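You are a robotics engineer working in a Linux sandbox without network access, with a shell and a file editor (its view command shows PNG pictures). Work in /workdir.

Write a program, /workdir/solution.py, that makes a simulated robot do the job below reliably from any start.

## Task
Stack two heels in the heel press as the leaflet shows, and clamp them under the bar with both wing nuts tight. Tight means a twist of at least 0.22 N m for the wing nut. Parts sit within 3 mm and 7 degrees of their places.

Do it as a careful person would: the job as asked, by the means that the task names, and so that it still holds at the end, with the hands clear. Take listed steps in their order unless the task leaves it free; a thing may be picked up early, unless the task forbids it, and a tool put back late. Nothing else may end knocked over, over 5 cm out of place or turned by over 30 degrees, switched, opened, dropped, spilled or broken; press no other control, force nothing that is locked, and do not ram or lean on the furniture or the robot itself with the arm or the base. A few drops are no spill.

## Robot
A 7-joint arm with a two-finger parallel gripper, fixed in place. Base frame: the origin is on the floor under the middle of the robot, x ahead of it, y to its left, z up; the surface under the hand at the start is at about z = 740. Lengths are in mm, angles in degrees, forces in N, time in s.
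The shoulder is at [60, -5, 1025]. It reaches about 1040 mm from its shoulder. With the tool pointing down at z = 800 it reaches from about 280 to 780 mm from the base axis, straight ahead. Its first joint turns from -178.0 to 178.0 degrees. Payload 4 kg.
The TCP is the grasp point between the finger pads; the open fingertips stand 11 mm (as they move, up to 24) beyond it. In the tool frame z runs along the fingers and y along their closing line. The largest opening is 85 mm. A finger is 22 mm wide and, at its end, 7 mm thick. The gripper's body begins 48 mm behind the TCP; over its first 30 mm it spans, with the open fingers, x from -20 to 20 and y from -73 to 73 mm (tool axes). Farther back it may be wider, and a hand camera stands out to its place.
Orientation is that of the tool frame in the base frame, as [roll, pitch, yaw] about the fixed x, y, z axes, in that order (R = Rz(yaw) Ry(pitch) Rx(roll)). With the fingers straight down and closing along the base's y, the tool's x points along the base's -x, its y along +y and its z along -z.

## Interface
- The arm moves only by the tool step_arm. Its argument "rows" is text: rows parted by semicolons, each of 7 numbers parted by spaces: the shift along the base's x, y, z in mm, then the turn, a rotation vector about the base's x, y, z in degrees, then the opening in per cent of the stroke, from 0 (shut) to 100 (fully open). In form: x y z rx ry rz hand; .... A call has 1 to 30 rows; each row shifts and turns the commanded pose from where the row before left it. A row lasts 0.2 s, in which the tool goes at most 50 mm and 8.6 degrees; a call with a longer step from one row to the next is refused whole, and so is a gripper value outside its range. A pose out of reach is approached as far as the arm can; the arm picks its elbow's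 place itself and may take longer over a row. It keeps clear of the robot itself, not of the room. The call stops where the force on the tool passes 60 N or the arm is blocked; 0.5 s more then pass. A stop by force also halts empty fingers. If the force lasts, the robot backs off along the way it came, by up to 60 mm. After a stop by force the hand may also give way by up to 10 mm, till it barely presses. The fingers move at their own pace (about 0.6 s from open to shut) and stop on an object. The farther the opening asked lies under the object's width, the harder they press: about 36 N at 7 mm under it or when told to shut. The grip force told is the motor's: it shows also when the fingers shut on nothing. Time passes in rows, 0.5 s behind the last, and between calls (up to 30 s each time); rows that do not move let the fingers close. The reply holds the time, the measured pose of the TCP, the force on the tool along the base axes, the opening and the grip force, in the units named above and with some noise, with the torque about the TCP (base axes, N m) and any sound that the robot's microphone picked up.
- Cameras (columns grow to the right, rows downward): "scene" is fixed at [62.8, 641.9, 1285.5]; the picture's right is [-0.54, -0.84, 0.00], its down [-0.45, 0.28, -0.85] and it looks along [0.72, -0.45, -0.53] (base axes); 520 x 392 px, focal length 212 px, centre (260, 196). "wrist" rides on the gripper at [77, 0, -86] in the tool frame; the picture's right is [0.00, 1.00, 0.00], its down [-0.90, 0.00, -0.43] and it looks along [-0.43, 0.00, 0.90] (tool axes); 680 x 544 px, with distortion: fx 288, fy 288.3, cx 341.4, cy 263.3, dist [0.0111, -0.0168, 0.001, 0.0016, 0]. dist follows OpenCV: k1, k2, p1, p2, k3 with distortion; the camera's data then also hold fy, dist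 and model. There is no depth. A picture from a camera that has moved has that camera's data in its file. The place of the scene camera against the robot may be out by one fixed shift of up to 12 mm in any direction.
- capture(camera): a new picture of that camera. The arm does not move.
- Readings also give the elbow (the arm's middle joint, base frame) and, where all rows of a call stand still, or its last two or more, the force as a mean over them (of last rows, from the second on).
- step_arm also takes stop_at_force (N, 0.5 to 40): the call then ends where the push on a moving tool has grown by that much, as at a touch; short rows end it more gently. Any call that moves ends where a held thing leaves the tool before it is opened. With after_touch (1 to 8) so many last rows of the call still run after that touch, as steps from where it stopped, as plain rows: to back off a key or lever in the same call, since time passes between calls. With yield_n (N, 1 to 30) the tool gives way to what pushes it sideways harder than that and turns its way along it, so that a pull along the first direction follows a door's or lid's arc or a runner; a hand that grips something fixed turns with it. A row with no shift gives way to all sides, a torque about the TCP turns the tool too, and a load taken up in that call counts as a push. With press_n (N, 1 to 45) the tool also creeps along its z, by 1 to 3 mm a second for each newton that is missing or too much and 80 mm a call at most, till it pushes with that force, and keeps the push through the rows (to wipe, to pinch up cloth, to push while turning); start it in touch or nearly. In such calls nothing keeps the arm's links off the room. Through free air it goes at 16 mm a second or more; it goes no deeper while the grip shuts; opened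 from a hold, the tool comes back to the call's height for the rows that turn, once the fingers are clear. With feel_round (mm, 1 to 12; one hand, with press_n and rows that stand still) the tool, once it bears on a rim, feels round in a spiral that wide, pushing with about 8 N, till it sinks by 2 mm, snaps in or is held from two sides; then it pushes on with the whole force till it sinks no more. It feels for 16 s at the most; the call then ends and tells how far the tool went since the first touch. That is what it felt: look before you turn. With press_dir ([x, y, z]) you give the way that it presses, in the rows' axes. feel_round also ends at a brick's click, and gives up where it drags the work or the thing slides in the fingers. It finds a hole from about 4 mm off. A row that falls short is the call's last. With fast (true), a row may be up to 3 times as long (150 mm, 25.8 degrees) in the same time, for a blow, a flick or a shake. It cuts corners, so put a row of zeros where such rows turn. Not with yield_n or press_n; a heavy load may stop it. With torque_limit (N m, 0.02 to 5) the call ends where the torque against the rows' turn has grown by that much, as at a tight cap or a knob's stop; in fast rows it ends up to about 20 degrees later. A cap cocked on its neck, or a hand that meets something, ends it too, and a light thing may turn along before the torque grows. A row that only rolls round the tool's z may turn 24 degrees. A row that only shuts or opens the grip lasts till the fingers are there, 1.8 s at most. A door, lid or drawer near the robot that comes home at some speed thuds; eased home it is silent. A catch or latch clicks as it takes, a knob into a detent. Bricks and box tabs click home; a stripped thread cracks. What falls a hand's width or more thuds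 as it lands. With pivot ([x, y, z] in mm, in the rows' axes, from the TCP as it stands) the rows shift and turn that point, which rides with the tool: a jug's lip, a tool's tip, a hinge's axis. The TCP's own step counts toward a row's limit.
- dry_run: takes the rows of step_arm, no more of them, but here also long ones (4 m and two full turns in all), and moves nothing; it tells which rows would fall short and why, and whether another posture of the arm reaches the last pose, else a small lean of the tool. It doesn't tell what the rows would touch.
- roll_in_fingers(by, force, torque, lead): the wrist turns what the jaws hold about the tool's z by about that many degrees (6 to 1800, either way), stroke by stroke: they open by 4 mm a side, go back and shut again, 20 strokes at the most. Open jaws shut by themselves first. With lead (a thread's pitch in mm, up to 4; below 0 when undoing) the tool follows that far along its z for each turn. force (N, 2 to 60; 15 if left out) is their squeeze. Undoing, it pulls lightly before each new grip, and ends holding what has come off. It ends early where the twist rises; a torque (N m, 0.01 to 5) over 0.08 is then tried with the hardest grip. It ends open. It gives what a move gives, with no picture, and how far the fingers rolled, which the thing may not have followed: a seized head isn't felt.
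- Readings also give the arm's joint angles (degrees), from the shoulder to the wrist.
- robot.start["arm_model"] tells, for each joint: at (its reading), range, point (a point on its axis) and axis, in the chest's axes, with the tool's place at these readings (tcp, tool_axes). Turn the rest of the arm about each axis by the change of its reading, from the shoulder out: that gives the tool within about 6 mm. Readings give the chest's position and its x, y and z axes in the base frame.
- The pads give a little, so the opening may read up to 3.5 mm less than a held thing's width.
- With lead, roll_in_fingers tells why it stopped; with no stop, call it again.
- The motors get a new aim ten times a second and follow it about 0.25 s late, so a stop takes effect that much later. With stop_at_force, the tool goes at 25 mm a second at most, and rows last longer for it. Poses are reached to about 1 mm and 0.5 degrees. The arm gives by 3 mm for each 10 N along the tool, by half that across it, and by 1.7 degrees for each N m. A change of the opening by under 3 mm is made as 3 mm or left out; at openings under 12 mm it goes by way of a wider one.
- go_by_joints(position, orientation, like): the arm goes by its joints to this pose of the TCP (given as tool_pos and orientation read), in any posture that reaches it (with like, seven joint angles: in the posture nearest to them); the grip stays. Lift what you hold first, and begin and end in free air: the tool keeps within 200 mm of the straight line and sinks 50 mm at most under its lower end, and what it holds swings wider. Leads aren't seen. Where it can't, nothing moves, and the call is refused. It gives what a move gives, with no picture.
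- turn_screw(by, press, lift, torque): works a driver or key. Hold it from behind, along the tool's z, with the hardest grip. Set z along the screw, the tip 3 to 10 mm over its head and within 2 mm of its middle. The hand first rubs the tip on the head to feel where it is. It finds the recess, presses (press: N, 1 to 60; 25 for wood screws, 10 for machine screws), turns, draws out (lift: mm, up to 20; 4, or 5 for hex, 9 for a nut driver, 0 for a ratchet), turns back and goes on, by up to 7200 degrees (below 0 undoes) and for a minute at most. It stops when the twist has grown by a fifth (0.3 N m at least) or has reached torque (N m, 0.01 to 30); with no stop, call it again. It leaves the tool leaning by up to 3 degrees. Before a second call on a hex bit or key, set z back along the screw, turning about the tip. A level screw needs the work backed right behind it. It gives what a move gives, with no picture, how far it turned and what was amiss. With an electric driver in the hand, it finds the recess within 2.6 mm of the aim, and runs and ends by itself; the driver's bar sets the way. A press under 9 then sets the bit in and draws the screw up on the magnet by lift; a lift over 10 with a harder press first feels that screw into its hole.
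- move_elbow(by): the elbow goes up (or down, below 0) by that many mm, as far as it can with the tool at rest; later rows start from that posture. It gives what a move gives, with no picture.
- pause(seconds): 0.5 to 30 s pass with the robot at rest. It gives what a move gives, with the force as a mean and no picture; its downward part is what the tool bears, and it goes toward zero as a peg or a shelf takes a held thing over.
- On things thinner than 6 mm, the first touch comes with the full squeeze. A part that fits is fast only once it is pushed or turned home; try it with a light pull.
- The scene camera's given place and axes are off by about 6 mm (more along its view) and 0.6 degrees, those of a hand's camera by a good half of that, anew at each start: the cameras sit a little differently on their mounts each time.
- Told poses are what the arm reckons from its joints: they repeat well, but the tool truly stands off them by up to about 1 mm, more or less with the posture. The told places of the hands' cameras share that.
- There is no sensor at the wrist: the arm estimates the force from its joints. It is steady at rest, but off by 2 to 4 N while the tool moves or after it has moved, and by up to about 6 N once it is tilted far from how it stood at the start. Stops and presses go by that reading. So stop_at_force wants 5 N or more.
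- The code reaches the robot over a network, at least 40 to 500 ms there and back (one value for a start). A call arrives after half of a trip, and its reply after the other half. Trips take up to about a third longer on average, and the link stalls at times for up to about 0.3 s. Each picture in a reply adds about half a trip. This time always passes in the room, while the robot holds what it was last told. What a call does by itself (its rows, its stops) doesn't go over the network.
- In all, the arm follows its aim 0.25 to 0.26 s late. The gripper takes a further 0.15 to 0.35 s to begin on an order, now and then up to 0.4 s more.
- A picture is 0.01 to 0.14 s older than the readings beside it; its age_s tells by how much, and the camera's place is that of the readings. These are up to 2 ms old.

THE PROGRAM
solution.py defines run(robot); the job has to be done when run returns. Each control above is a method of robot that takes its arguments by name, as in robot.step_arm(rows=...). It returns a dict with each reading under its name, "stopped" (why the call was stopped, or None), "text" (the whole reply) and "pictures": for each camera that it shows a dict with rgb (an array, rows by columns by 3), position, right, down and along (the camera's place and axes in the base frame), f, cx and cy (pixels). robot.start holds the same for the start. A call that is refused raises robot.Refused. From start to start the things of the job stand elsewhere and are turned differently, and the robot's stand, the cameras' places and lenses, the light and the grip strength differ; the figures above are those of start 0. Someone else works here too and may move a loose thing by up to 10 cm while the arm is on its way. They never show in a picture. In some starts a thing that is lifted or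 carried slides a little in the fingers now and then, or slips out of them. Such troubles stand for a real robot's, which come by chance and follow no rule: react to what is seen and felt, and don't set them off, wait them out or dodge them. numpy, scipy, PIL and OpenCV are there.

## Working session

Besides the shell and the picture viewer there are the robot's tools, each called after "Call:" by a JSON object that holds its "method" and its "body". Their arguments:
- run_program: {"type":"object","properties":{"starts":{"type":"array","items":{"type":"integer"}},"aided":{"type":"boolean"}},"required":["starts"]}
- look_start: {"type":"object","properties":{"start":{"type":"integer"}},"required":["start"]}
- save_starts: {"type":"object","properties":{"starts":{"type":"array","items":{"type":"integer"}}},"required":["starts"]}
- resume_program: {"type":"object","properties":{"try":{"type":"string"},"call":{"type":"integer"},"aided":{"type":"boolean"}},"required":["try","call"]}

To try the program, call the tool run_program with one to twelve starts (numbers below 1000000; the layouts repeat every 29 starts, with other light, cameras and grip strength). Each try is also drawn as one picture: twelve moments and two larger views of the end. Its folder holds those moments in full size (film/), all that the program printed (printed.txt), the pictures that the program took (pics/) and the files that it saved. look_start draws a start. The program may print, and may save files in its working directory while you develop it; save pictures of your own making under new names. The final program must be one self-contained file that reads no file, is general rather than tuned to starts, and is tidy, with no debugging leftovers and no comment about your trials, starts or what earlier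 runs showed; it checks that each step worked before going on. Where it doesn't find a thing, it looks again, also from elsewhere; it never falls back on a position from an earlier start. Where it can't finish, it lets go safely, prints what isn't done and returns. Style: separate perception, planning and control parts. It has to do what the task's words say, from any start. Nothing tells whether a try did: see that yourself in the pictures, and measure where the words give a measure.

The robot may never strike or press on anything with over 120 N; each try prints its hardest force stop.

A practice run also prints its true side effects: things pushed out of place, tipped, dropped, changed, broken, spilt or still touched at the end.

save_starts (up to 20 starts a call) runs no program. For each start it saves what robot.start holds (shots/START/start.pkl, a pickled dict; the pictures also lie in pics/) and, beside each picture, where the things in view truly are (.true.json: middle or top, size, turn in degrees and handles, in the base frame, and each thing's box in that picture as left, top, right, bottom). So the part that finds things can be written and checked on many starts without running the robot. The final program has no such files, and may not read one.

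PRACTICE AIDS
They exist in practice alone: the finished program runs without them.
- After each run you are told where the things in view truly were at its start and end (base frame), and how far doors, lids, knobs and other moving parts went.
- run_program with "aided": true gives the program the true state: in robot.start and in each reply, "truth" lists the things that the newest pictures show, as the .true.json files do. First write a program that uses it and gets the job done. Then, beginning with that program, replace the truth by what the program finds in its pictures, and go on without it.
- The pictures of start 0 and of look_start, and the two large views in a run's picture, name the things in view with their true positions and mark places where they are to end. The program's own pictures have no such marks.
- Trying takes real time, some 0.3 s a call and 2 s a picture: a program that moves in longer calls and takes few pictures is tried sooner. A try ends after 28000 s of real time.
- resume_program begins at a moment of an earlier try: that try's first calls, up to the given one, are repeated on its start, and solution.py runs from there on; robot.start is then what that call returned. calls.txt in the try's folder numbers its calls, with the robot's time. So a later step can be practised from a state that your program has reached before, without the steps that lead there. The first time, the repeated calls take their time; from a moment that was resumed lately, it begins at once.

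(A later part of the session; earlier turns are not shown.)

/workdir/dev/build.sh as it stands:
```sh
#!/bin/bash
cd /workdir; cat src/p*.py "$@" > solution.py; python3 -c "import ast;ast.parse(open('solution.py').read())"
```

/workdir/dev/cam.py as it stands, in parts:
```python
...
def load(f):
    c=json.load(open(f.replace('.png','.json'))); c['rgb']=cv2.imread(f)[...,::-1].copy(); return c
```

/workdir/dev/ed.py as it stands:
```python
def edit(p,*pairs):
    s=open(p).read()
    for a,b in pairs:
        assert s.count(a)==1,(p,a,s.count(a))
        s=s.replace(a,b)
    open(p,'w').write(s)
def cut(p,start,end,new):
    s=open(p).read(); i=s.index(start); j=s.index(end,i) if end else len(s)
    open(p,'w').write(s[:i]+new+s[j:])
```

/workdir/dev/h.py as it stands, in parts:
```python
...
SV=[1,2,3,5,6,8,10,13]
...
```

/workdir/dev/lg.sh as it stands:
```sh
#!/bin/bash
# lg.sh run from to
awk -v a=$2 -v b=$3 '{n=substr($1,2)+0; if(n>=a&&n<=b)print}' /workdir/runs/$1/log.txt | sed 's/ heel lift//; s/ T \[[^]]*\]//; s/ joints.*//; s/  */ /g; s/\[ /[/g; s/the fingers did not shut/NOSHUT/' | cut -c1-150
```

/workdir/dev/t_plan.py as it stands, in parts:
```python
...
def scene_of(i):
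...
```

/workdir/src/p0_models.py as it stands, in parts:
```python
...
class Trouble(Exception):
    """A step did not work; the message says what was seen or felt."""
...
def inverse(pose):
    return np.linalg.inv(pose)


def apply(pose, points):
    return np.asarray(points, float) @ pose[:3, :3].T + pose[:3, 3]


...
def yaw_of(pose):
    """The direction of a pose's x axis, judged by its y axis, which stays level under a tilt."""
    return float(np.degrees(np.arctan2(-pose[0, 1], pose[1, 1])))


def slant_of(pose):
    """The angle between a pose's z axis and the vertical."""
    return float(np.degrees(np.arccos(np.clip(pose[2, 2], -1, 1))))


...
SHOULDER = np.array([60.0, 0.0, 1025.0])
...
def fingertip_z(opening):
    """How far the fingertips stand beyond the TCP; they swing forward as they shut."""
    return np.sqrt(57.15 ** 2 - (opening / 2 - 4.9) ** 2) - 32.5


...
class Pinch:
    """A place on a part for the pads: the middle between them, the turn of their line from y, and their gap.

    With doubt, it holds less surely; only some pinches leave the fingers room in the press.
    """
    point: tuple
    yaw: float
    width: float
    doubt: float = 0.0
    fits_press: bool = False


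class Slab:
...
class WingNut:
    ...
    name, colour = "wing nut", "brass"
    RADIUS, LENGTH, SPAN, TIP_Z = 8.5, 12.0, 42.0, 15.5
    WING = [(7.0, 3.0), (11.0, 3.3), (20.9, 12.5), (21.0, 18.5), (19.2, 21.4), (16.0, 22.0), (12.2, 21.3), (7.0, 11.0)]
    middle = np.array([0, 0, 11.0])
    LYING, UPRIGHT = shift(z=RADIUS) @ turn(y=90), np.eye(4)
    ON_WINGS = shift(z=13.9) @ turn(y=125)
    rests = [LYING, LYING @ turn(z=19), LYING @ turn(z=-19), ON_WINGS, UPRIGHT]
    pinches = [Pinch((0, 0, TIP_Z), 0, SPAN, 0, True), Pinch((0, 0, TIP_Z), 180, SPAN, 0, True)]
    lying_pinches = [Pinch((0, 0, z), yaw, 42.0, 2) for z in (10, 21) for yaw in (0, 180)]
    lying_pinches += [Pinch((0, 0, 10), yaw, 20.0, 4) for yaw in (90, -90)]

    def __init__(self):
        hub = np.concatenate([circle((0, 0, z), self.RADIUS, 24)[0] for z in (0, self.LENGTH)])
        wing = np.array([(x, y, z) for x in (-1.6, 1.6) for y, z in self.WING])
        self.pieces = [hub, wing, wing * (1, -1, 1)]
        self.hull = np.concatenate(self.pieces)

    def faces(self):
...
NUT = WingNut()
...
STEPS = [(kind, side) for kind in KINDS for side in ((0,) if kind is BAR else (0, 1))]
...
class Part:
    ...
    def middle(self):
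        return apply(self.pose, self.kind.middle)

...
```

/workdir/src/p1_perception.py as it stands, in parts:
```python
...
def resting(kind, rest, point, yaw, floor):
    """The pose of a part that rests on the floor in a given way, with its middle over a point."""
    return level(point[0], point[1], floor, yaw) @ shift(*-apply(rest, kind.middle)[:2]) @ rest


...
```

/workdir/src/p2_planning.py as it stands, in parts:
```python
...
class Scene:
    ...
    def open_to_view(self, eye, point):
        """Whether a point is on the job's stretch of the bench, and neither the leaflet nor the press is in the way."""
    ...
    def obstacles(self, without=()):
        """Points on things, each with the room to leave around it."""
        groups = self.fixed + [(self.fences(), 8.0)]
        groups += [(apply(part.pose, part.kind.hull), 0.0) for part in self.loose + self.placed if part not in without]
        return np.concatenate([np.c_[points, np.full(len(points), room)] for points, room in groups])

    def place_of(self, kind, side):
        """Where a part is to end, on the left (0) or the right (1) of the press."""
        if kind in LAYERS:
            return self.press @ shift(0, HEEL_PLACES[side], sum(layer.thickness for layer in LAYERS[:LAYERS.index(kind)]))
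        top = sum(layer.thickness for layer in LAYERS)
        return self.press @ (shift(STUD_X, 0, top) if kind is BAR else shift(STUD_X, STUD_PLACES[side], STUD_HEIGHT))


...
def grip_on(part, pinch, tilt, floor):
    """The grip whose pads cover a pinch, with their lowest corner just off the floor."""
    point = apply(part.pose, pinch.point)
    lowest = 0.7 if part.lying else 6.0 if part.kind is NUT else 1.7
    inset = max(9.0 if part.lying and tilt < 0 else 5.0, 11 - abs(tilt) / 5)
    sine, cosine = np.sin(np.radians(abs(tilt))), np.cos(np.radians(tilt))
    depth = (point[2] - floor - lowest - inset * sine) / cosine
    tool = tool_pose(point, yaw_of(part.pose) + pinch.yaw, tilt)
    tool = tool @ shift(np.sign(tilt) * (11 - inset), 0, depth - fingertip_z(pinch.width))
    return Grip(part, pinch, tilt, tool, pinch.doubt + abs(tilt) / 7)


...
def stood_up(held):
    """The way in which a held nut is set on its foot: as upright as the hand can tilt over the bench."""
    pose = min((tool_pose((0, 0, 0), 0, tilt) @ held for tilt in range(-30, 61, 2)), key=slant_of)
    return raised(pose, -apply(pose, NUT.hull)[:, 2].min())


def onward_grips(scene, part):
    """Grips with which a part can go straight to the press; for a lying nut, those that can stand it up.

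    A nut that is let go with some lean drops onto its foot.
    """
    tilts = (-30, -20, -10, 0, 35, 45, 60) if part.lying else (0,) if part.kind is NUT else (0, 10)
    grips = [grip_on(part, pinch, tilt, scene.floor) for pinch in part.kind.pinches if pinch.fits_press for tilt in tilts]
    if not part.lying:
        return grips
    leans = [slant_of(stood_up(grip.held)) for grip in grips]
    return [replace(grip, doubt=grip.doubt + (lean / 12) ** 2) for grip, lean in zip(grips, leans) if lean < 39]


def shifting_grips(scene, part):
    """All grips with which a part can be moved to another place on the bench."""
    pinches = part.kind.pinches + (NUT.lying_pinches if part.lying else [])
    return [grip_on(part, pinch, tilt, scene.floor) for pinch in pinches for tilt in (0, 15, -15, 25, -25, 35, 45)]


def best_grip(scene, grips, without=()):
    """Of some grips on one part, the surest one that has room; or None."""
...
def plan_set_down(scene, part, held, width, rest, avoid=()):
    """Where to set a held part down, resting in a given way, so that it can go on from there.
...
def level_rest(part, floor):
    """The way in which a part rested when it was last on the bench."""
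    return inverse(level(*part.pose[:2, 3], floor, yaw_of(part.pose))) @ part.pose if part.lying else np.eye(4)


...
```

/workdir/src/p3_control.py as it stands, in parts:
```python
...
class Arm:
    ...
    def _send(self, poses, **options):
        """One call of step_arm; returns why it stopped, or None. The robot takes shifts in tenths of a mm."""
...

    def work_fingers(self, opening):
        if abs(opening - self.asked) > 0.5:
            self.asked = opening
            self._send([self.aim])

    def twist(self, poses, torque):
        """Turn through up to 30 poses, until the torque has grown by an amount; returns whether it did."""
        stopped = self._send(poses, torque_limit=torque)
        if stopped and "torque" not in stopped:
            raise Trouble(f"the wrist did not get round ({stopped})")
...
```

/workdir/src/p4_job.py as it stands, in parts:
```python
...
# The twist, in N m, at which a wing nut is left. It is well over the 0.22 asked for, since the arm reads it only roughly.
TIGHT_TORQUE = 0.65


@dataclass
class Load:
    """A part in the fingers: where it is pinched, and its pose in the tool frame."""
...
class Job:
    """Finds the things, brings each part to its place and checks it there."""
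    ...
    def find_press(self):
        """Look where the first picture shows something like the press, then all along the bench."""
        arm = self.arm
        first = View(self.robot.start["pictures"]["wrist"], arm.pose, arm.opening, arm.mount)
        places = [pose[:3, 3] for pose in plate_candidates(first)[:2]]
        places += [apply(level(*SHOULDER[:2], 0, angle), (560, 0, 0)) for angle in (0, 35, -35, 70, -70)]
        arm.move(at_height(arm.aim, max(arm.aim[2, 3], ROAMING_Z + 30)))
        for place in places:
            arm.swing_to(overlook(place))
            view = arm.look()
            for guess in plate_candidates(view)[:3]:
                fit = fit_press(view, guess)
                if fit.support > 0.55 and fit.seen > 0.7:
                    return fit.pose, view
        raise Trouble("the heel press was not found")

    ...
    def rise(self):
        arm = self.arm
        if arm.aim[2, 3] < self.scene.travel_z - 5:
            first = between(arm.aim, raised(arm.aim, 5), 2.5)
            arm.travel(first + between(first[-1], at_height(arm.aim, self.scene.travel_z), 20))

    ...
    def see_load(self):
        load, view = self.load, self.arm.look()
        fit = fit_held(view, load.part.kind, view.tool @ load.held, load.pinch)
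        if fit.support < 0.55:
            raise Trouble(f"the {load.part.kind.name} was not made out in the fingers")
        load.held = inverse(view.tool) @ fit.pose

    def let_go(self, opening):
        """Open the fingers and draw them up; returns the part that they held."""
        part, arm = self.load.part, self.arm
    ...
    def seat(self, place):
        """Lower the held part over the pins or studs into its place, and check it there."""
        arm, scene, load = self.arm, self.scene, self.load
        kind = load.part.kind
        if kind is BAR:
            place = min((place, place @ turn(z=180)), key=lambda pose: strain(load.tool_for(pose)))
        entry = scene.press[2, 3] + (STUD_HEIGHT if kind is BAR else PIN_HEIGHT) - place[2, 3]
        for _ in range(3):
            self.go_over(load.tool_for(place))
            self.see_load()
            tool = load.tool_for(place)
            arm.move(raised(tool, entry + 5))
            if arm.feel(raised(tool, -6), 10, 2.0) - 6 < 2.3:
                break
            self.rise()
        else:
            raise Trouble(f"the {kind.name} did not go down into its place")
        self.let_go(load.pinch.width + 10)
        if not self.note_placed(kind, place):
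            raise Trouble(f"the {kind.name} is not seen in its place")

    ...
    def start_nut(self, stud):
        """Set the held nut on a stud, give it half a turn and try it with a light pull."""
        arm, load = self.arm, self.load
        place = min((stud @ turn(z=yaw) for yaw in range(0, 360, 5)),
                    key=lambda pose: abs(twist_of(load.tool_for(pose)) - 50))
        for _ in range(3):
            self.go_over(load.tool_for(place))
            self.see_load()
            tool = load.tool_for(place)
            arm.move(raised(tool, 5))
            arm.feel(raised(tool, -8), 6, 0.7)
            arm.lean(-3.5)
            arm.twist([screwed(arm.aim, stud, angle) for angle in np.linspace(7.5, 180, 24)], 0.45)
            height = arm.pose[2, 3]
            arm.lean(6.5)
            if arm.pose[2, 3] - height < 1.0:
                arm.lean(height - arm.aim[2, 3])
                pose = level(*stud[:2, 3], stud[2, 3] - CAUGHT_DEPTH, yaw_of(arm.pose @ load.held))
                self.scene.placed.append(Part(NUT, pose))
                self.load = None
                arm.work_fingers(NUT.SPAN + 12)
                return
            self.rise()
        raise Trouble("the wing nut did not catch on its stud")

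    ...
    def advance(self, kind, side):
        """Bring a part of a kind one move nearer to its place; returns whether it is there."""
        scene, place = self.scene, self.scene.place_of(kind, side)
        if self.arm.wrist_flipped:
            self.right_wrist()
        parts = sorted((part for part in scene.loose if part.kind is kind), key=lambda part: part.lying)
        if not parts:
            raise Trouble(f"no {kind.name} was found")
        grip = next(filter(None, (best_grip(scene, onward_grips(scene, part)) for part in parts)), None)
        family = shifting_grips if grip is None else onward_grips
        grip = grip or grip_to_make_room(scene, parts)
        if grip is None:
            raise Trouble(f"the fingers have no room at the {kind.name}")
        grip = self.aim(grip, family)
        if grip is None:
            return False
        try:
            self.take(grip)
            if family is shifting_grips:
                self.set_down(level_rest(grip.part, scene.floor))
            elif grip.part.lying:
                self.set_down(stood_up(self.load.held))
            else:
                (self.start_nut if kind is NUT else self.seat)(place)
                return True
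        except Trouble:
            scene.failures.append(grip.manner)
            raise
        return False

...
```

```bash
cd /workdir; ls runs | tail -12; ls runs/025_start5; cat runs/025_start5/printed.txt | head -20; dev/lg.sh 025_start5 140 175; ls /tmp/cal.pkl
```

```text
018_start0
019_start0
020_start0
021_start0
021_start1
022_start0
023_start0
024_start0
025_start2
025_start3
025_start4
025_start5
calls.txt
film
film.png
fits
joints.txt
log.txt
ov
pics
printed.txt
solution.py
state
views.pkl
Trouble: the small heel lift was not made out in the fingers.
Trouble: no small heel lift was found.
Trouble: no small heel lift was found.
Trouble: no small heel lift was found.
Trouble: no small heel lift was found.
Trouble: no small heel lift was found.
Trouble: no small heel lift was found.
Trouble: no small heel lift was found.
Trouble: no small heel lift was found.
Trouble: no small heel lift was found.
Trouble: no small heel lift was found.
Trouble: no small heel lift was found.
Trouble: no small heel lift was found.
Not done: fit the small heel lift on the right; fit the rubber heel tip on the left; fit the rubber heel tip on the right; fit the press bar; fit the wing nut on the left; fit the wing nut on the right; tighten the wing nuts.
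[141] rest aim small moved [-0.16 -0.33 0.37 0. -0.02 0.03]
[141] take small [796.97 216.6 744.88] slant 0 tilt 35 pinch 180 46 open 60.0
[144] stop_a=8 pos [795.5, 217.1, 765.1] F [-3.9, 0.8, -0.3] w 60.0 
[149] stop_a=6 pos [586.6, 220.6, 765.3] F [-4.0, -1.3, -1.0] w 46.1 stopped in row 18: touch
[151] set down [588.08 220.48 744.88] slant 0
[151] === advance small 1 clock 310.2 real 269
[154] rest aim small moved [0.63 -0.02 -0.32 0.02 -0.01 0.03]
[154] take small [588.71 220.47 744.56] slant 0 tilt 0 pinch -90 47 open 61.0
[157] stop_a=8 pos [588.3, 220.9, 762.6] F [-1.4, -0.4, -0.1] w 59.5 
[161] held small sup 0.68 seen 0.89 moved [2.45 0.08 1.97 -0.16 3.03 -0.82] w 45.6
[163] stop_a=10 pos [632.1, -43.7, 825.5] F [-1.2, 0.5, -1.6] w 37.7 stopped in row 5: touch
[166] held small sup 0.18 seen 0.74 moved [-0.4 1.29 -0.28 -0.04 -3.2 0.4 ] w 38.4
[166] TROUBLE in advance the small was not made out in the fingers
[166] RECOVER 38.4 38 True
[167] search [[632. -45. 865.]] missing ['small']
[175] rest check_parts wing nut GONE [748.56 27.43 748.33]
/tmp/cal.pkl
```

```bash
cd /workdir; for i in 2 3 4; do echo == $i; cat runs/025_start$i/printed.txt | head -24; done; grep -h "held" runs/025_start[2345]/log.txt | cut -c1-140 | awk '{print}' | head -70
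```

```text
== 2
Trouble: the fingers did not shut on the wing nut as they should.
Trouble: the fingers did not shut on the wing nut as they should.
Trouble: the fingers did not shut on the wing nut as they should.
Trouble: the fingers did not shut on the wing nut as they should.
Trouble: the arm did not get through (stopped in row 6: the held thing left the tool; the commanded pose is now the measured one).
Trouble: the wing nut is not where it was seen.
Not done: fit the wing nut on the left; fit the wing nut on the right; tighten the wing nuts.
== 3
Trouble: the fingers met something beside the largest heel lift.
Trouble: the arm did not get through (stopped in row 9: the held thing left the tool; the commanded pose is now the measured one).
Trouble: the arm did not get through (stopped in row 8: the held thing left the tool; the commanded pose is now the measured one).
Both heels are stacked and clamped, and both wing nuts are tight.
== 4
Trouble: the arm did not get through (stopped in row 9: the held thing left the tool; the commanded pose is now the measured one).
Trouble: the fingers did not shut on the wing nut as they should.
Both heels are stacked and clamped, and both wing nuts are tight.
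[31] held largest heel lift sup 0.94 seen 0.96 moved [-0.15 -0.29  0.16 -0.39  0.16  0.21] w 59.2
[46] held largest heel lift sup 0.82 seen 0.94 moved [-0.66 -0.39  0.1  -0.1  -1.09  0.12] w 59.2
[60] held large heel lift sup 0.98 seen 0.94 moved [-0.29 -0.52 -0.1  -0.34  0.13 -0.17] w 55.2
[88] held large heel lift sup 0.94 seen 0.95 moved [-0.79 -0.27  0.4  -0.28  0.14  0.17] w 54.9
[102] held medium heel lift sup 0.87 seen 0.93 moved [-0.62 -0.48  0.04  0.02  0.08  0.17] w 50.8
[117] held medium heel lift sup 0.92 seen 0.95 moved [-1.14 -0.2   0.51  0.13 -0.03  0.27] w 50.8
[131] held small heel lift sup 0.92 seen 0.93 moved [-1.09 -0.59  0.84  0.07 -0.13  0.1 ] w 46.8
[146] held small heel lift sup 0.92 seen 0.91 moved [-1.29 -0.09  1.12  0.13 -0.19 -0.1 ] w 46.5
[161] held rubber heel tip sup 0.94 seen 0.92 moved [-0.2  -0.08  0.47  0.31  1.98  0.69] w 43.1
[176] held rubber heel tip sup 0.87 seen 0.89 moved [-0.12 -0.64  0.5  -0.1   1.66 -0.46] w 43.1
[191] held press bar sup 0.95 seen 0.44 moved [ 1.35 -0.89  0.39  0.19 -1.35  0.4 ] w 27.9
[215]     pos [566.0, 179.8, 769.9] F [-0.1, -0.1, 0.8] T [0.11, -0.12, 0.03] w 33.2 stopped in row 1: the held thing left the tool
[229]     pos [499.7, 460.4, 769.8] F [-0.3, -0.4, 1.1] T [-0.1, -0.02, 0.06] w 11.2 stopped in row 1: the held thing left the tool
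[271]     pos [493.7, 466.3, 767.8] F [-0.2, -0.7, 1.4] T [0.11, -0.01, 0.11] w 17.7 stopped in row 1: the held thing left the tool
[272]     pos [493.2, 466.4, 838.5] F [0.1, 0.1, -0.3] T [-0.05, 0.03, -0.09] w 16.1 stopped in row 6: the held thing left the tool
[272] TROUBLE in take the arm did not get through (stopped in row 6: the held thing left the tool; the commanded pose is now the measured on
[272] TROUBLE in advance the arm did not get through (stopped in row 6: the held thing left the tool; the commanded pose is now the measured
[32] held largest heel lift sup 0.86 seen 0.95 moved [-0.48 -0.08 -0.01 -0.22  2.37 -0.01] w 59.1
[57] held largest heel lift sup 0.92 seen 0.95 moved [ 0.22 -0.08  0.05 -0.04  0.44 -0.21] w 59.1
[71] held large heel lift sup 0.93 seen 0.94 moved [-0.28 -0.13  0.2  -0.43 -0.02  0.16] w 54.9
[86] held large heel lift sup 0.89 seen 0.94 moved [ 0.02 -0.11 -0.03  0.12 -0.23  0.04] w 54.9
[100] held medium heel lift sup 0.80 seen 0.94 moved [-0.5   0.13 -0.08  0.03 -0.21  0.24] w 50.7
[117] held medium heel lift sup 0.90 seen 0.94 moved [ 0.27  0.15  0.8   0.1  -5.08  0.28] w 50.7
[131] held small heel lift sup 0.93 seen 0.94 moved [-0.18  0.31  0.37 -0.07 -0.29 -0.03] w 46.8
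[146] held small heel lift sup 0.88 seen 0.93 moved [-0.02 -0.27  0.24  0.   -0.66  0.16] w 46.5
[159]     pos [487.2, 230.5, 864.7] F [0.0, -0.3, -1.6] T [0.07, -0.04, -0.26] w 33.6 stopped in row 9: the held thing left the tool
[159] TROUBLE in take the arm did not get through (stopped in row 9: the held thing left the tool; the commanded pose is now the measured on
[159] TROUBLE in advance the arm did not get through (stopped in row 9: the held thing left the tool; the commanded pose is now the measured
[172] held rubber heel tip sup 0.73 seen 0.90 moved [-0.17  0.2   0.47 -0.    1.01  0.47] w 43.1
[188] held rubber heel tip sup 0.69 seen 0.90 moved [-0.1  -0.26 -0.61 -0.18 -2.84 -0.01] w 43.1
[203] held press bar sup 0.78 seen 0.51 moved [ 0.13 -0.39  0.94  0.2  -0.16  0.17] w 28.0
[216]     pos [458.3, -0.5, 864.5] F [-0.6, 0.5, -2.3] T [0.04, -0.12, -0.16] w 32.8 stopped in row 8: the held thing left the tool
[216] TROUBLE in take the arm did not get through (stopped in row 8: the held thing left the tool; the commanded pose is now the measured on
[216] TROUBLE in advance the arm did not get through (stopped in row 8: the held thing left the tool; the commanded pose is now the measured
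[242] held wing nut sup 0.97 seen 0.84 moved [-0.24  0.01  1.03  0.06  0.18  0.03] w 41.7
[272] held wing nut sup 0.97 seen 0.84 moved [-0.6  -0.    0.99  0.03  0.24 -0.45] w 41.7
[32] held largest heel lift sup 0.89 seen 0.94 moved [-0.61 -0.26 -0.14 -0.15  0.51  0.1 ] w 59.2
[47] held largest heel lift sup 0.71 seen 0.94 moved [-0.66 -0.34  0.22  0.14 -0.24  0.15] w 59.2
[61] held large heel lift sup 0.95 seen 0.94 moved [-0.11 -0.41  0.09  0.03  0.19 -0.01] w 55.1
[76] held large heel lift sup 0.90 seen 0.94 moved [-0.43 -0.4   0.16 -0.18 -0.32 -0.04] w 55.1
[90] held medium heel lift sup 0.70 seen 0.95 moved [-0.18 -0.11  0.6  -0.1  -0.4  -0.34] w 50.8
[105] held medium heel lift sup 0.84 seen 0.95 moved [-0.99 -0.21  0.69  0.09 -0.44 -0.1 ] w 50.8
[119] held small heel lift sup 0.89 seen 0.95 moved [-0.76  0.    0.84 -0.22 -0.25 -0.01] w 46.7
[135] held small heel lift sup 0.86 seen 0.93 moved [-0.16 -0.58  0.35  0.02 -0.72  0.04] w 46.7
[150] held rubber heel tip sup 0.94 seen 0.92 moved [-0.83 -0.02  0.33  0.27  1.79  0.66] w 42.9
[165] held rubber heel tip sup 0.71 seen 0.90 moved [-0.88 -0.5  -0.13 -0.17 -0.7  -0.54] w 42.9
[180] held press bar sup 0.99 seen 0.50 moved [ 1.2   0.33  0.26 -0.08 -1.76 -0.43] w 28.1
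[208] held wing nut sup 0.81 seen 0.84 moved [-0.46 -0.42  1.06  0.11 -0.06 -0.79] w 41.5
[217]     pos [573.8, 174.5, 864.1] F [-1.0, 1.1, 1.1] T [-0.28, 0.02, -0.23] w 25.2 stopped in row 9: the held thing left the tool
[217] TROUBLE in advance the arm did not get through (stopped in row 9: the held thing left the tool; the commanded pose is now the measured
[266] held wing nut sup 0.92 seen 0.85 moved [-0.57 -0.28  1.1   0.02  0.09 -0.17] w 41.5
[32] held largest heel lift sup 0.81 seen 0.95 moved [-0.46  0.22 -0.31  0.39  0.27 -0.15] w 58.8
[47] held largest heel lift sup 0.91 seen 0.95 moved [-1.22  0.26 -0.06  0.21 -0.19 -0.11] w 58.8
[62] held large heel lift sup 0.91 seen 0.94 moved [-1.38  0.51  0.2   0.11 -0.59 -0.33] w 54.7
[77] held large heel lift sup 0.92 seen 0.94 moved [-1.59  0.52  0.35 -0.04  0.34  0.24] w 55.2
[91] held medium heel lift sup 0.80 seen 0.93 moved [-1.45  0.44 -0.17 -0.04 -0.6   0.04] w 50.9
[119] held medium heel lift sup 0.88 seen 0.93 moved [-1.21  0.41 -0.54  0.16 -0.08 -0.02] w 50.9
[133] held small heel lift sup 0.93 seen 0.95 moved [-1.05  0.05  0.7  -0.35 -0.18 -0.72] w 46.8
[161] held small heel lift sup 0.68 seen 0.89 moved [ 2.45  0.08  1.97 -0.16  3.03 -0.82] w 45.6
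[166] held small heel lift sup 0.18 seen 0.74 moved [-0.4   1.29 -0.28 -0.04 -3.2   0.4 ] w 38.4
```

```bash
cd /workdir; ls shots; python3 - <<'E'
import json
t=json.load(open('/workdir/shots/2/pics/000_scene.true.json'))
for x in t['things']: print({k:v for k,v in x.items() if k not in('box',)})
import pickle,numpy as np
cal=pickle.load(open('/tmp/cal.pkl','rb')); np.set_printoptions(precision=2,suppress=True)
print(cal[2][1],cal[2][2])
E
```

```text
0
1
10
11
12
13
14
15
16
17
18
19
2
3
4
5
6
7
8
9
{'name': 'largest heel lift', 'centre': [316.0, 514.0, 744.0], 'size': [58.0, 59.0, 9.0], 'yaw': -70.0, 'tilt': 0, 'foot_top_z': [740.0, 749.0]}
{'name': 'large heel lift', 'centre': [547.0, 168.0, 744.0], 'size': [54.0, 55.0, 9.0], 'yaw': 21.0, 'tilt': 0, 'foot_top_z': [740.0, 749.0]}
{'name': 'medium heel lift', 'centre': [283.0, 621.0, 744.0], 'size': [50.0, 51.0, 9.0], 'yaw': 11.0, 'tilt': 0, 'foot_top_z': [740.0, 749.0]}
{'name': 'small heel lift', 'centre': [480.0, 96.0, 744.0], 'size': [46.0, 47.0, 9.0], 'yaw': -176.0, 'tilt': 0, 'foot_top_z': [740.0, 749.0]}
{'name': 'rubber heel tip', 'centre': [194.0, 486.0, 744.0], 'size': [44.0, 45.0, 8.0], 'yaw': -90.0, 'tilt': 0, 'foot_top_z': [740.0, 748.0]}
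{'name': 'largest heel lift', 'centre': [725.0, 166.0, 744.0], 'size': [58.0, 59.0, 9.0], 'yaw': -22.0, 'tilt': 0, 'foot_top_z': [740.0, 749.0]}
{'name': 'large heel lift', 'centre': [211.0, 718.0, 744.0], 'size': [54.0, 55.0, 9.0], 'yaw': 162.0, 'tilt': 0, 'foot_top_z': [740.0, 749.0]}
{'name': 'medium heel lift', 'centre': [334.0, 262.0, 744.0], 'size': [50.0, 51.0, 9.0], 'yaw': 169.0, 'tilt': 0, 'foot_top_z': [740.0, 749.0]}
{'name': 'small heel lift', 'centre': [67.0, 545.0, 744.0], 'size': [46.0, 47.0, 9.0], 'yaw': 10.0, 'tilt': 0, 'foot_top_z': [740.0, 749.0]}
{'name': 'rubber heel tip', 'centre': [686.0, 53.0, 744.0], 'size': [44.0, 45.0, 8.0], 'yaw': 142.0, 'tilt': 0, 'foot_top_z': [740.0, 748.0]}
{'name': 'press bar', 'centre': [355.0, 337.0, 746.0], 'size': [248.0, 28.0, 12.0], 'yaw': -45.0, 'tilt': 0, 'foot_top_z': [740.0, 752.0]}
{'name': 'wing nut', 'centre': [567.0, 347.0, 748.0], 'size': [42.0, 17.0, 22.0], 'yaw': 143.0, 'tilt': 90, 'foot_top_z': [740.0, 757.0]}
{'name': 'wing nut', 'centre': [501.0, 464.0, 748.0], 'size': [42.0, 17.0, 22.0], 'yaw': -150.0, 'tilt': 90, 'foot_top_z': [740.0, 757.0]}
{'name': 'marking pen', 'centre': [-104.0, 688.0, 821.0], 'size': [150.0, 10.0, 10.0], 'yaw': 135.0, 'tilt': 90, 'foot_top_z': [746.0, 896.0]}
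[[  0.7   -0.71   0.   443.84]
 [  0.71   0.7    0.   372.32]
 [  0.     0.     1.   756.21]
 [  0.     0.     0.     1.  ]] [[  0.69  -0.72   0.   599.94]
 [  0.72   0.69  -0.   423.9 ]
 [ -0.     0.     1.   740.  ]
 [  0.     0.     0.     1.  ]]
```

```bash
cd /workdir; python3 - <<'E'
import json,numpy as np
for i in range(20):
    T=[]
    for c in ('scene','wrist'):
        t=json.load(open(f'/workdir/shots/{i}/pics/000_{c}.true.json')); T+=t['things']
    S=sorted(set((x['name'],tuple(x['centre']),x['yaw'],x['tilt']) for x in T))
    nuts=[(round(np.hypot(c[0]-60,c[1])),round((y-np.degrees(np.arctan2(c[1],c[0]-60))+90)%180-90),t) for n,c,y,t in S if n=='wing nut']
    print(i,sum('heel' in n and 'press' not in n for n,*_ in S),nuts,[(n,c[:2],y) for n,c,y,t in S if not any(k in n for k in('lift','tip','nut','bar'))][:4], [k for k in t if k!='things'])
E
```

```text
0 10 [(510, 42, 90), (541, -48, 90)] [] ['time_s']
1 10 [(510, -69, 90), (691, 75, 90)] [] ['time_s']
2 10 [(640, -16, 90), (614, -71, 90)] [('marking pen', (-104.0, 688.0), 135.0)] ['time_s']
3 10 [(400, -15, 90), (573, 24, 90)] [] ['time_s']
4 10 [(565, -52, 90), (648, -31, 90)] [('marking pen', (363.0, 710.0), 90.0)] ['time_s']
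5 10 [(469, -35, 90), (688, 81, 90)] [] ['time_s']
6 10 [(477, -52, 90), (691, 89, 90)] [] ['time_s']
7 10 [(604, -89, 90), (686, -54, 90)] [] ['time_s']
8 10 [(526, -59, 90), (645, -32, 90)] [] ['time_s']
9 10 [(583, 60, 90), (647, 7, 90)] [] ['time_s']
10 10 [(480, -43, 90), (693, 56, 90)] [('marking pen', (37.0, 547.0), 135.0), ('right jig template', (160.0, 677.0), 45.0)] ['time_s']
11 10 [(656, 59, 90), (700, -57, 90)] [] ['time_s']
12 10 [(410, 1, 90), (442, -90, 90)] [] ['time_s']
13 10 [(527, 38, 90), (634, -50, 90)] [] ['time_s']
14 10 [(401, -89, 90), (624, 64, 90)] [] ['time_s']
15 10 [(666, 42, 90), (690, 40, 90)] [] ['time_s']
16 11 [(452, 22, 90), (632, -71, 90)] [('heel leaflet', (840.0, -16.0), -87.0)] ['time_s']
17 10 [(547, -49, 90), (716, 87, 90)] [] ['time_s']
18 10 [(571, -30, 90), (449, 75, 90)] [('marking pen', (-33.0, 547.0), 135.0), ('right jig template', (89.0, 677.0), 45.0)] ['time_s']
19 11 [(581, 36, 90), (604, -64, 90)] [('heel leaflet', (805.0, 108.0), -88.0)] ['time_s']
```

```bash
cd /workdir
python3 - <<'E'
exec(open('dev/ed.py').read())
edit('src/p2_planning.py',
('''    """The grip whose pads cover a pinch, with their lowest corner just off the floor."""
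    point = apply(part.pose, pinch.point)
    lowest = 0.7 if part.lying else 6.0 if part.kind is NUT else 1.7
    inset = max(9.0 if part.lying and tilt < 0 else 5.0, 11 - abs(tilt) / 5)
    sine, cosine = np.sin(np.radians(abs(tilt))), np.cos(np.radians(tilt))
    depth = (point[2] - floor - lowest - inset * sine) / cosine
''','''    """The grip whose pads cover a pinch, with their lowest corner just off the floor.

    A lying nut may have one wing on the floor, so there the corner goes right down, close under the pinch.
    """
    point = apply(part.pose, pinch.point)
    height = point[2] - floor - (-0.5 if part.lying else 6.0 if part.kind is NUT else 0.9)
    sine, cosine = np.sin(np.radians(abs(tilt))), np.cos(np.radians(tilt))
    inset = height / (sine + cosine) if part.lying and pinch.fits_press else max(5.0, 11 - abs(tilt) / 5)
    depth = (height - inset * sine) / cosine
'''),
('for tilt in range(-30, 61, 2))','for tilt in range(-36, 61, 2))'),
('(-30, -20, -10, 0, 35, 45, 60) if part.lying','(-30, -20, -10, 0, 20, 28, 35, 45, 55) if part.lying'),
('''    pinches = part.kind.pinches + (NUT.lying_pinches if part.lying else [])
    return [grip_on(part, pinch, tilt, scene.floor) for pinch in pinches for tilt in (0, 15, -15, 25, -25, 35, 45)]
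''','''    grips = [grip_on(part, pinch, tilt, scene.floor) for pinch in part.kind.pinches for tilt in (0, 15, -15, 25, -25, 35, 45)]
    return grips + [grip_on(part, pinch, tilt, scene.floor) for pinch in NUT.lying_pinches if part.lying for tilt in (0, 12)]
'''))
edit('src/p3_control.py',
('''    def work_fingers(self, opening):
        if abs(opening - self.asked) > 0.5:
            self.asked = opening
            self._send([self.aim])
''','''    def work_fingers(self, opening):
        if abs(opening - self.asked) > 0.5:
            self.asked = opening
            self._send([self.aim])

    def settle(self):
        """Stand still till the fingers have come to rest."""
        self._send([self.aim] * 4)
'''))
edit('src/p4_job.py',
('''            raise Trouble(f"the {load.part.kind.name} was not made out in the fingers")
        load.held = inverse(view.tool) @ fit.pose
''','''            raise Trouble(f"the {load.part.kind.name} was not made out in the fingers")
        load.held = inverse(view.tool) @ fit.pose
        if apply(load.held, load.pinch.point)[2] > fingertip_z(load.pinch.width) - SHALLOWEST_GRIP[load.part.kind is NUT]:
            raise Trouble(f"the {load.part.kind.name} has slid toward the fingertips")
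'''),
('''TIGHT_TORQUE = 0.65
''','''TIGHT_TORQUE = 0.65

# How far inside the fingertips the pinch of a flat part and of a nut must lie for work in the press.
SHALLOWEST_GRIP = (1.8, 4.0)
'''),
('''                arm.work_fingers(NUT.SPAN + 12)
                return
''','''                arm.work_fingers(NUT.SPAN + 12)
                self.rise()
                return
'''),
('''            else:
                (self.start_nut if kind is NUT else self.seat)(place)
''','''            else:
                self.see_load()
                (self.start_nut if kind is NUT else self.seat)(place)
'''),
('''        arm = self.arm
        if not arm.holds_something:
''','''        arm = self.arm
        arm.settle()
        if not arm.holds_something:
'''))
E
cat > dev/t_nut.py <<'E'
__name__='x'
exec(open('/workdir/dev/t_plan.py').read())
rng=np.random.default_rng(int(sys.argv[1])); from collections import Counter; C=Counter()
for i in SV:
  for rep in range(int(sys.argv[2])):
    sc=scene_of(i); nuts=[p for p in sc.loose if p.kind is NUT]
    sc.placed=[Part(k,sc.place_of(k,s)) for k,s in STEPS if k is not NUT]; sc.loose=nuts
    p=nuts[rep%2]; m=p.middle.copy()
    while True:
        q=m+np.r_[rng.uniform(-60,60,2),0]*(rep>3); ri=rng.choice(4,p=[.4,.2,.2,.2]) if rep>3 else 0
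        pose=resting(NUT,NUT.rests[ri],q,rng.uniform(0,360),sc.floor) if rep>1 else p.pose
        o=sc.obstacles([p])
        if cKDTree(o[:,:2]).query(apply(pose,NUT.hull)[:,:2])[0].min()>8 and sc.open_to_view(q+(0,0,300),q): break
    p.pose=pose; txt=''
    for step in range(4):
        g=best_grip(sc,onward_grips(sc,p)); rest=stood_up(g.held) if g and p.lying else None
        if g and not p.lying: txt+='OK'; break
        if not g:
            g=best_grip(sc,shifting_grips(sc,p)); rest=level_rest(p,sc.floor)
            if not g: txt+='BLOCKED r%d at %s reach %d'%(ri,apply(inverse(sc.press),p.middle)[:2].round(),np.linalg.norm(p.middle[:2]-SHOULDER[:2])); break
            txt+='m%d/%d/%d '%(g.tilt,g.pinch.yaw%180,g.pinch.point[2])
        else: txt+='s%d:%d '%(g.tilt,slant_of(rest))
        r=plan_set_down(sc,p,g.held,g.pinch.width,rest)
        if r is None: txt+='NOSPOT'; break
        p.pose=r[0]
        if slant_of(p.pose)<40: p.pose=resting(NUT,np.eye(4),p.middle,yaw_of(p.pose),sc.floor)
    C[('orig' if rep<2 else 'turned' if rep<4 else 'moved',txt)]+=1
for k,v in sorted(C.items()): print(k,v)
E
time python3 dev/t_nut.py 1 10
```

```text
Still running in the background as job /tmp/bash_jobs.1000/7b1a986bd7b7 (pid 3916).
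```

```bash
cd /workdir; kill -- -$(cat /tmp/bash_jobs.1000/7b1a986bd7b7/pid); sed -i 's/        if cKDTree(o\[:,:2\])/        if rep<2 or (rep<4 and rng.random()<.01) or cKDTree(o[:,:2])/' dev/t_nut.py; time timeout 500 python3 dev/t_nut.py 1 10
```

```text
('moved', 'BLOCKED r0 at [111. -22.] reach 646') 1
('moved', 'BLOCKED r0 at [127.  76.] reach 698') 1
('moved', 'm0/0/10 s-20:9 OK') 1
('moved', 'm0/0/15 s-20:9 OK') 1
('moved', 'm0/0/15 s-30:35 OK') 5
('moved', 'm0/90/10 s-30:35 OK') 1
('moved', 'm12/0/21 s-20:9 OK') 1
('moved', 'm12/90/10 s-20:10 OK') 2
('moved', 'm15/0/15 s-10:19 OK') 1
('moved', 'm15/0/15 s-20:10 OK') 1
('moved', 'm15/0/15 s-20:9 OK') 1
('moved', 'm15/0/15 s-30:35 OK') 1
('moved', 'm35/0/15 s-20:10 OK') 1
('moved', 's-10:19 OK') 4
('moved', 's-20:10 OK') 6
('moved', 's-20:9 OK') 7
('moved', 's-30:35 OK') 3
('moved', 's0:29 OK') 1
('moved', 's0:30 OK') 3
('moved', 's20:33 OK') 1
('moved', 's20:34 OK') 1
('moved', 's28:25 OK') 1
('moved', 's28:26 OK') 1
('moved', 's45:8 OK') 1
('moved', 's45:9 OK') 1
('orig', 'BLOCKED r0 at [105.  24.] reach 640') 1
('orig', 'm0/0/10 s-20:10 OK') 1
('orig', 'm12/0/21 s-20:10 OK') 1
('orig', 'm25/0/15 s-20:9 OK') 1
('orig', 's-10:20 OK') 1
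('orig', 's-20:10 OK') 4
('orig', 's-20:9 OK') 4
('orig', 's0:30 OK') 2
('orig', 's28:25 OK') 1
('turned', 'BLOCKED r0 at [  69. -105.] reach 614') 1
('turned', 'm0/0/10 s-20:9 OK') 1
('turned', 'm0/0/15 s-20:9 OK') 1
('turned', 'm0/90/10 s-10:20 OK') 1
('turned', 'm0/90/10 s-20:9 OK') 1
('turned', 'm25/0/15 s-20:9 OK') 1
('turned', 's-20:10 OK') 3
('turned', 's-20:9 OK') 3
('turned', 's0:29 OK') 1
('turned', 's0:30 OK') 2
('turned', 's20:34 OK') 1
real	0m28.496s
user	0m27.708s
sys	0m0.182s
```

```bash
cd /workdir; python3 - <<'E'
exec(open('dev/ed.py').read())
edit('src/p0_models.py',
('''    fits_press: bool = False
''','''    fits_press: bool = False
    tilts: tuple = (0, 15, -15, 25, -25, 35, 45)
'''),
('''[Pinch((0, 0, z), yaw, 42.0, 2) for z in (10, 21) for yaw in (0, 180)]''','''[Pinch((0, 0, z), yaw, 42.0, 2, tilts=(0,)) for z in (10, 21) for yaw in (0, 180)]'''),
('''[Pinch((0, 0, 10), yaw, 20.0, 4) for yaw in (90, -90)]''','''[Pinch((0, 0, 10), yaw, 20.0, 4, tilts=(0, 12, 24, 32, -12, -24)) for yaw in (90, -90)]'''))
edit('src/p2_planning.py',
('''    inset = height / (sine + cosine) if part.lying and pinch.fits_press else max(5.0, 11 - abs(tilt) / 5)
''','''    if not part.lying:
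        inset = max(5.0, 11 - abs(tilt) / 5)
    else:
        inset = height / (sine + cosine) if pinch.fits_press else height / max(2 * sine, height / 11)
'''),
('''    A lying nut may have one wing on the floor, so there the corner goes right down, close under the pinch.
''','''    A lying nut may have one wing on the floor, so there the corner goes right down, close under the wing tips;
    other pinches of it lie midway across the pads.
'''),
('''    grips = [grip_on(part, pinch, tilt, scene.floor) for pinch in part.kind.pinches for tilt in (0, 15, -15, 25, -25, 35, 45)]
    return grips + [grip_on(part, pinch, tilt, scene.floor) for pinch in NUT.lying_pinches if part.lying for tilt in (0, 12)]
''','''    pinches = part.kind.pinches + (NUT.lying_pinches if part.lying else [])
    return [grip_on(part, pinch, tilt, scene.floor) for pinch in pinches for tilt in pinch.tilts]
'''))
E
(timeout 550 python3 dev/t_nut.py 1 40 > /tmp/a.txt &  timeout 550 python3 dev/t_nut.py 2 40 > /tmp/b.txt; wait); cat /tmp/a.txt /tmp/b.txt | grep -E "BLOCK|NOSPOT"; cat /tmp/a.txt /tmp/b.txt | grep -v OK | grep -vE "BLOCK|NOSPOT"; grep orig /tmp/a.txt
```

```text
('moved', 'BLOCKED r1 at [84. 93.] reach 708') 1
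('moved', 'BLOCKED r1 at [89. 28.] reach 707') 1
('turned', 'BLOCKED r0 at [  69. -105.] reach 614') 1
('moved', 'BLOCKED r0 at [125.  -6.] reach 659') 1
('moved', 'BLOCKED r0 at [144. -35.] reach 713') 1
('moved', 'BLOCKED r0 at [86. 92.] reach 709') 1
('moved', 'BLOCKED r0 at [97. 95.] reach 637') 1
('moved', 'BLOCKED r0 at [98. 30.] reach 632') 1
('moved', 'BLOCKED r1 at [122. -90.] reach 664') 1
('moved', 'BLOCKED r2 at [ 126. -124.] reach 673') 1
('moved', 'BLOCKED r3 at [131.  55.] reach 701') 1
('turned', 'BLOCKED r0 at [  69. -105.] reach 614') 1
('orig', 'm0/0/10 s-20:10 OK') 1
('orig', 'm15/0/15 s-20:10 OK') 1
('orig', 'm24/90/10 s-20:10 OK') 1
('orig', 'm25/0/15 s-20:9 OK') 1
('orig', 's-10:20 OK') 1
('orig', 's-20:10 OK') 4
('orig', 's-20:9 OK') 4
('orig', 's0:30 OK') 2
('orig', 's28:25 OK') 1
```

```bash
cd /workdir; cat >> dev/hooks.py <<'E'
_adv=Job.advance; NF=[0]
def _advance(self,*a):
    try: r=_adv(self,*a); NF[0]=0; return r
    except Trouble as e:
        NF[0]=NF[0]+1 if 'was found' in str(e) else 0
        if NF[0]>=2: raise SystemError('dev stop: '+str(e))
        raise
Job.advance=_advance
E
dev/build.sh dev/hooks.py
```

```text
(no output)
```

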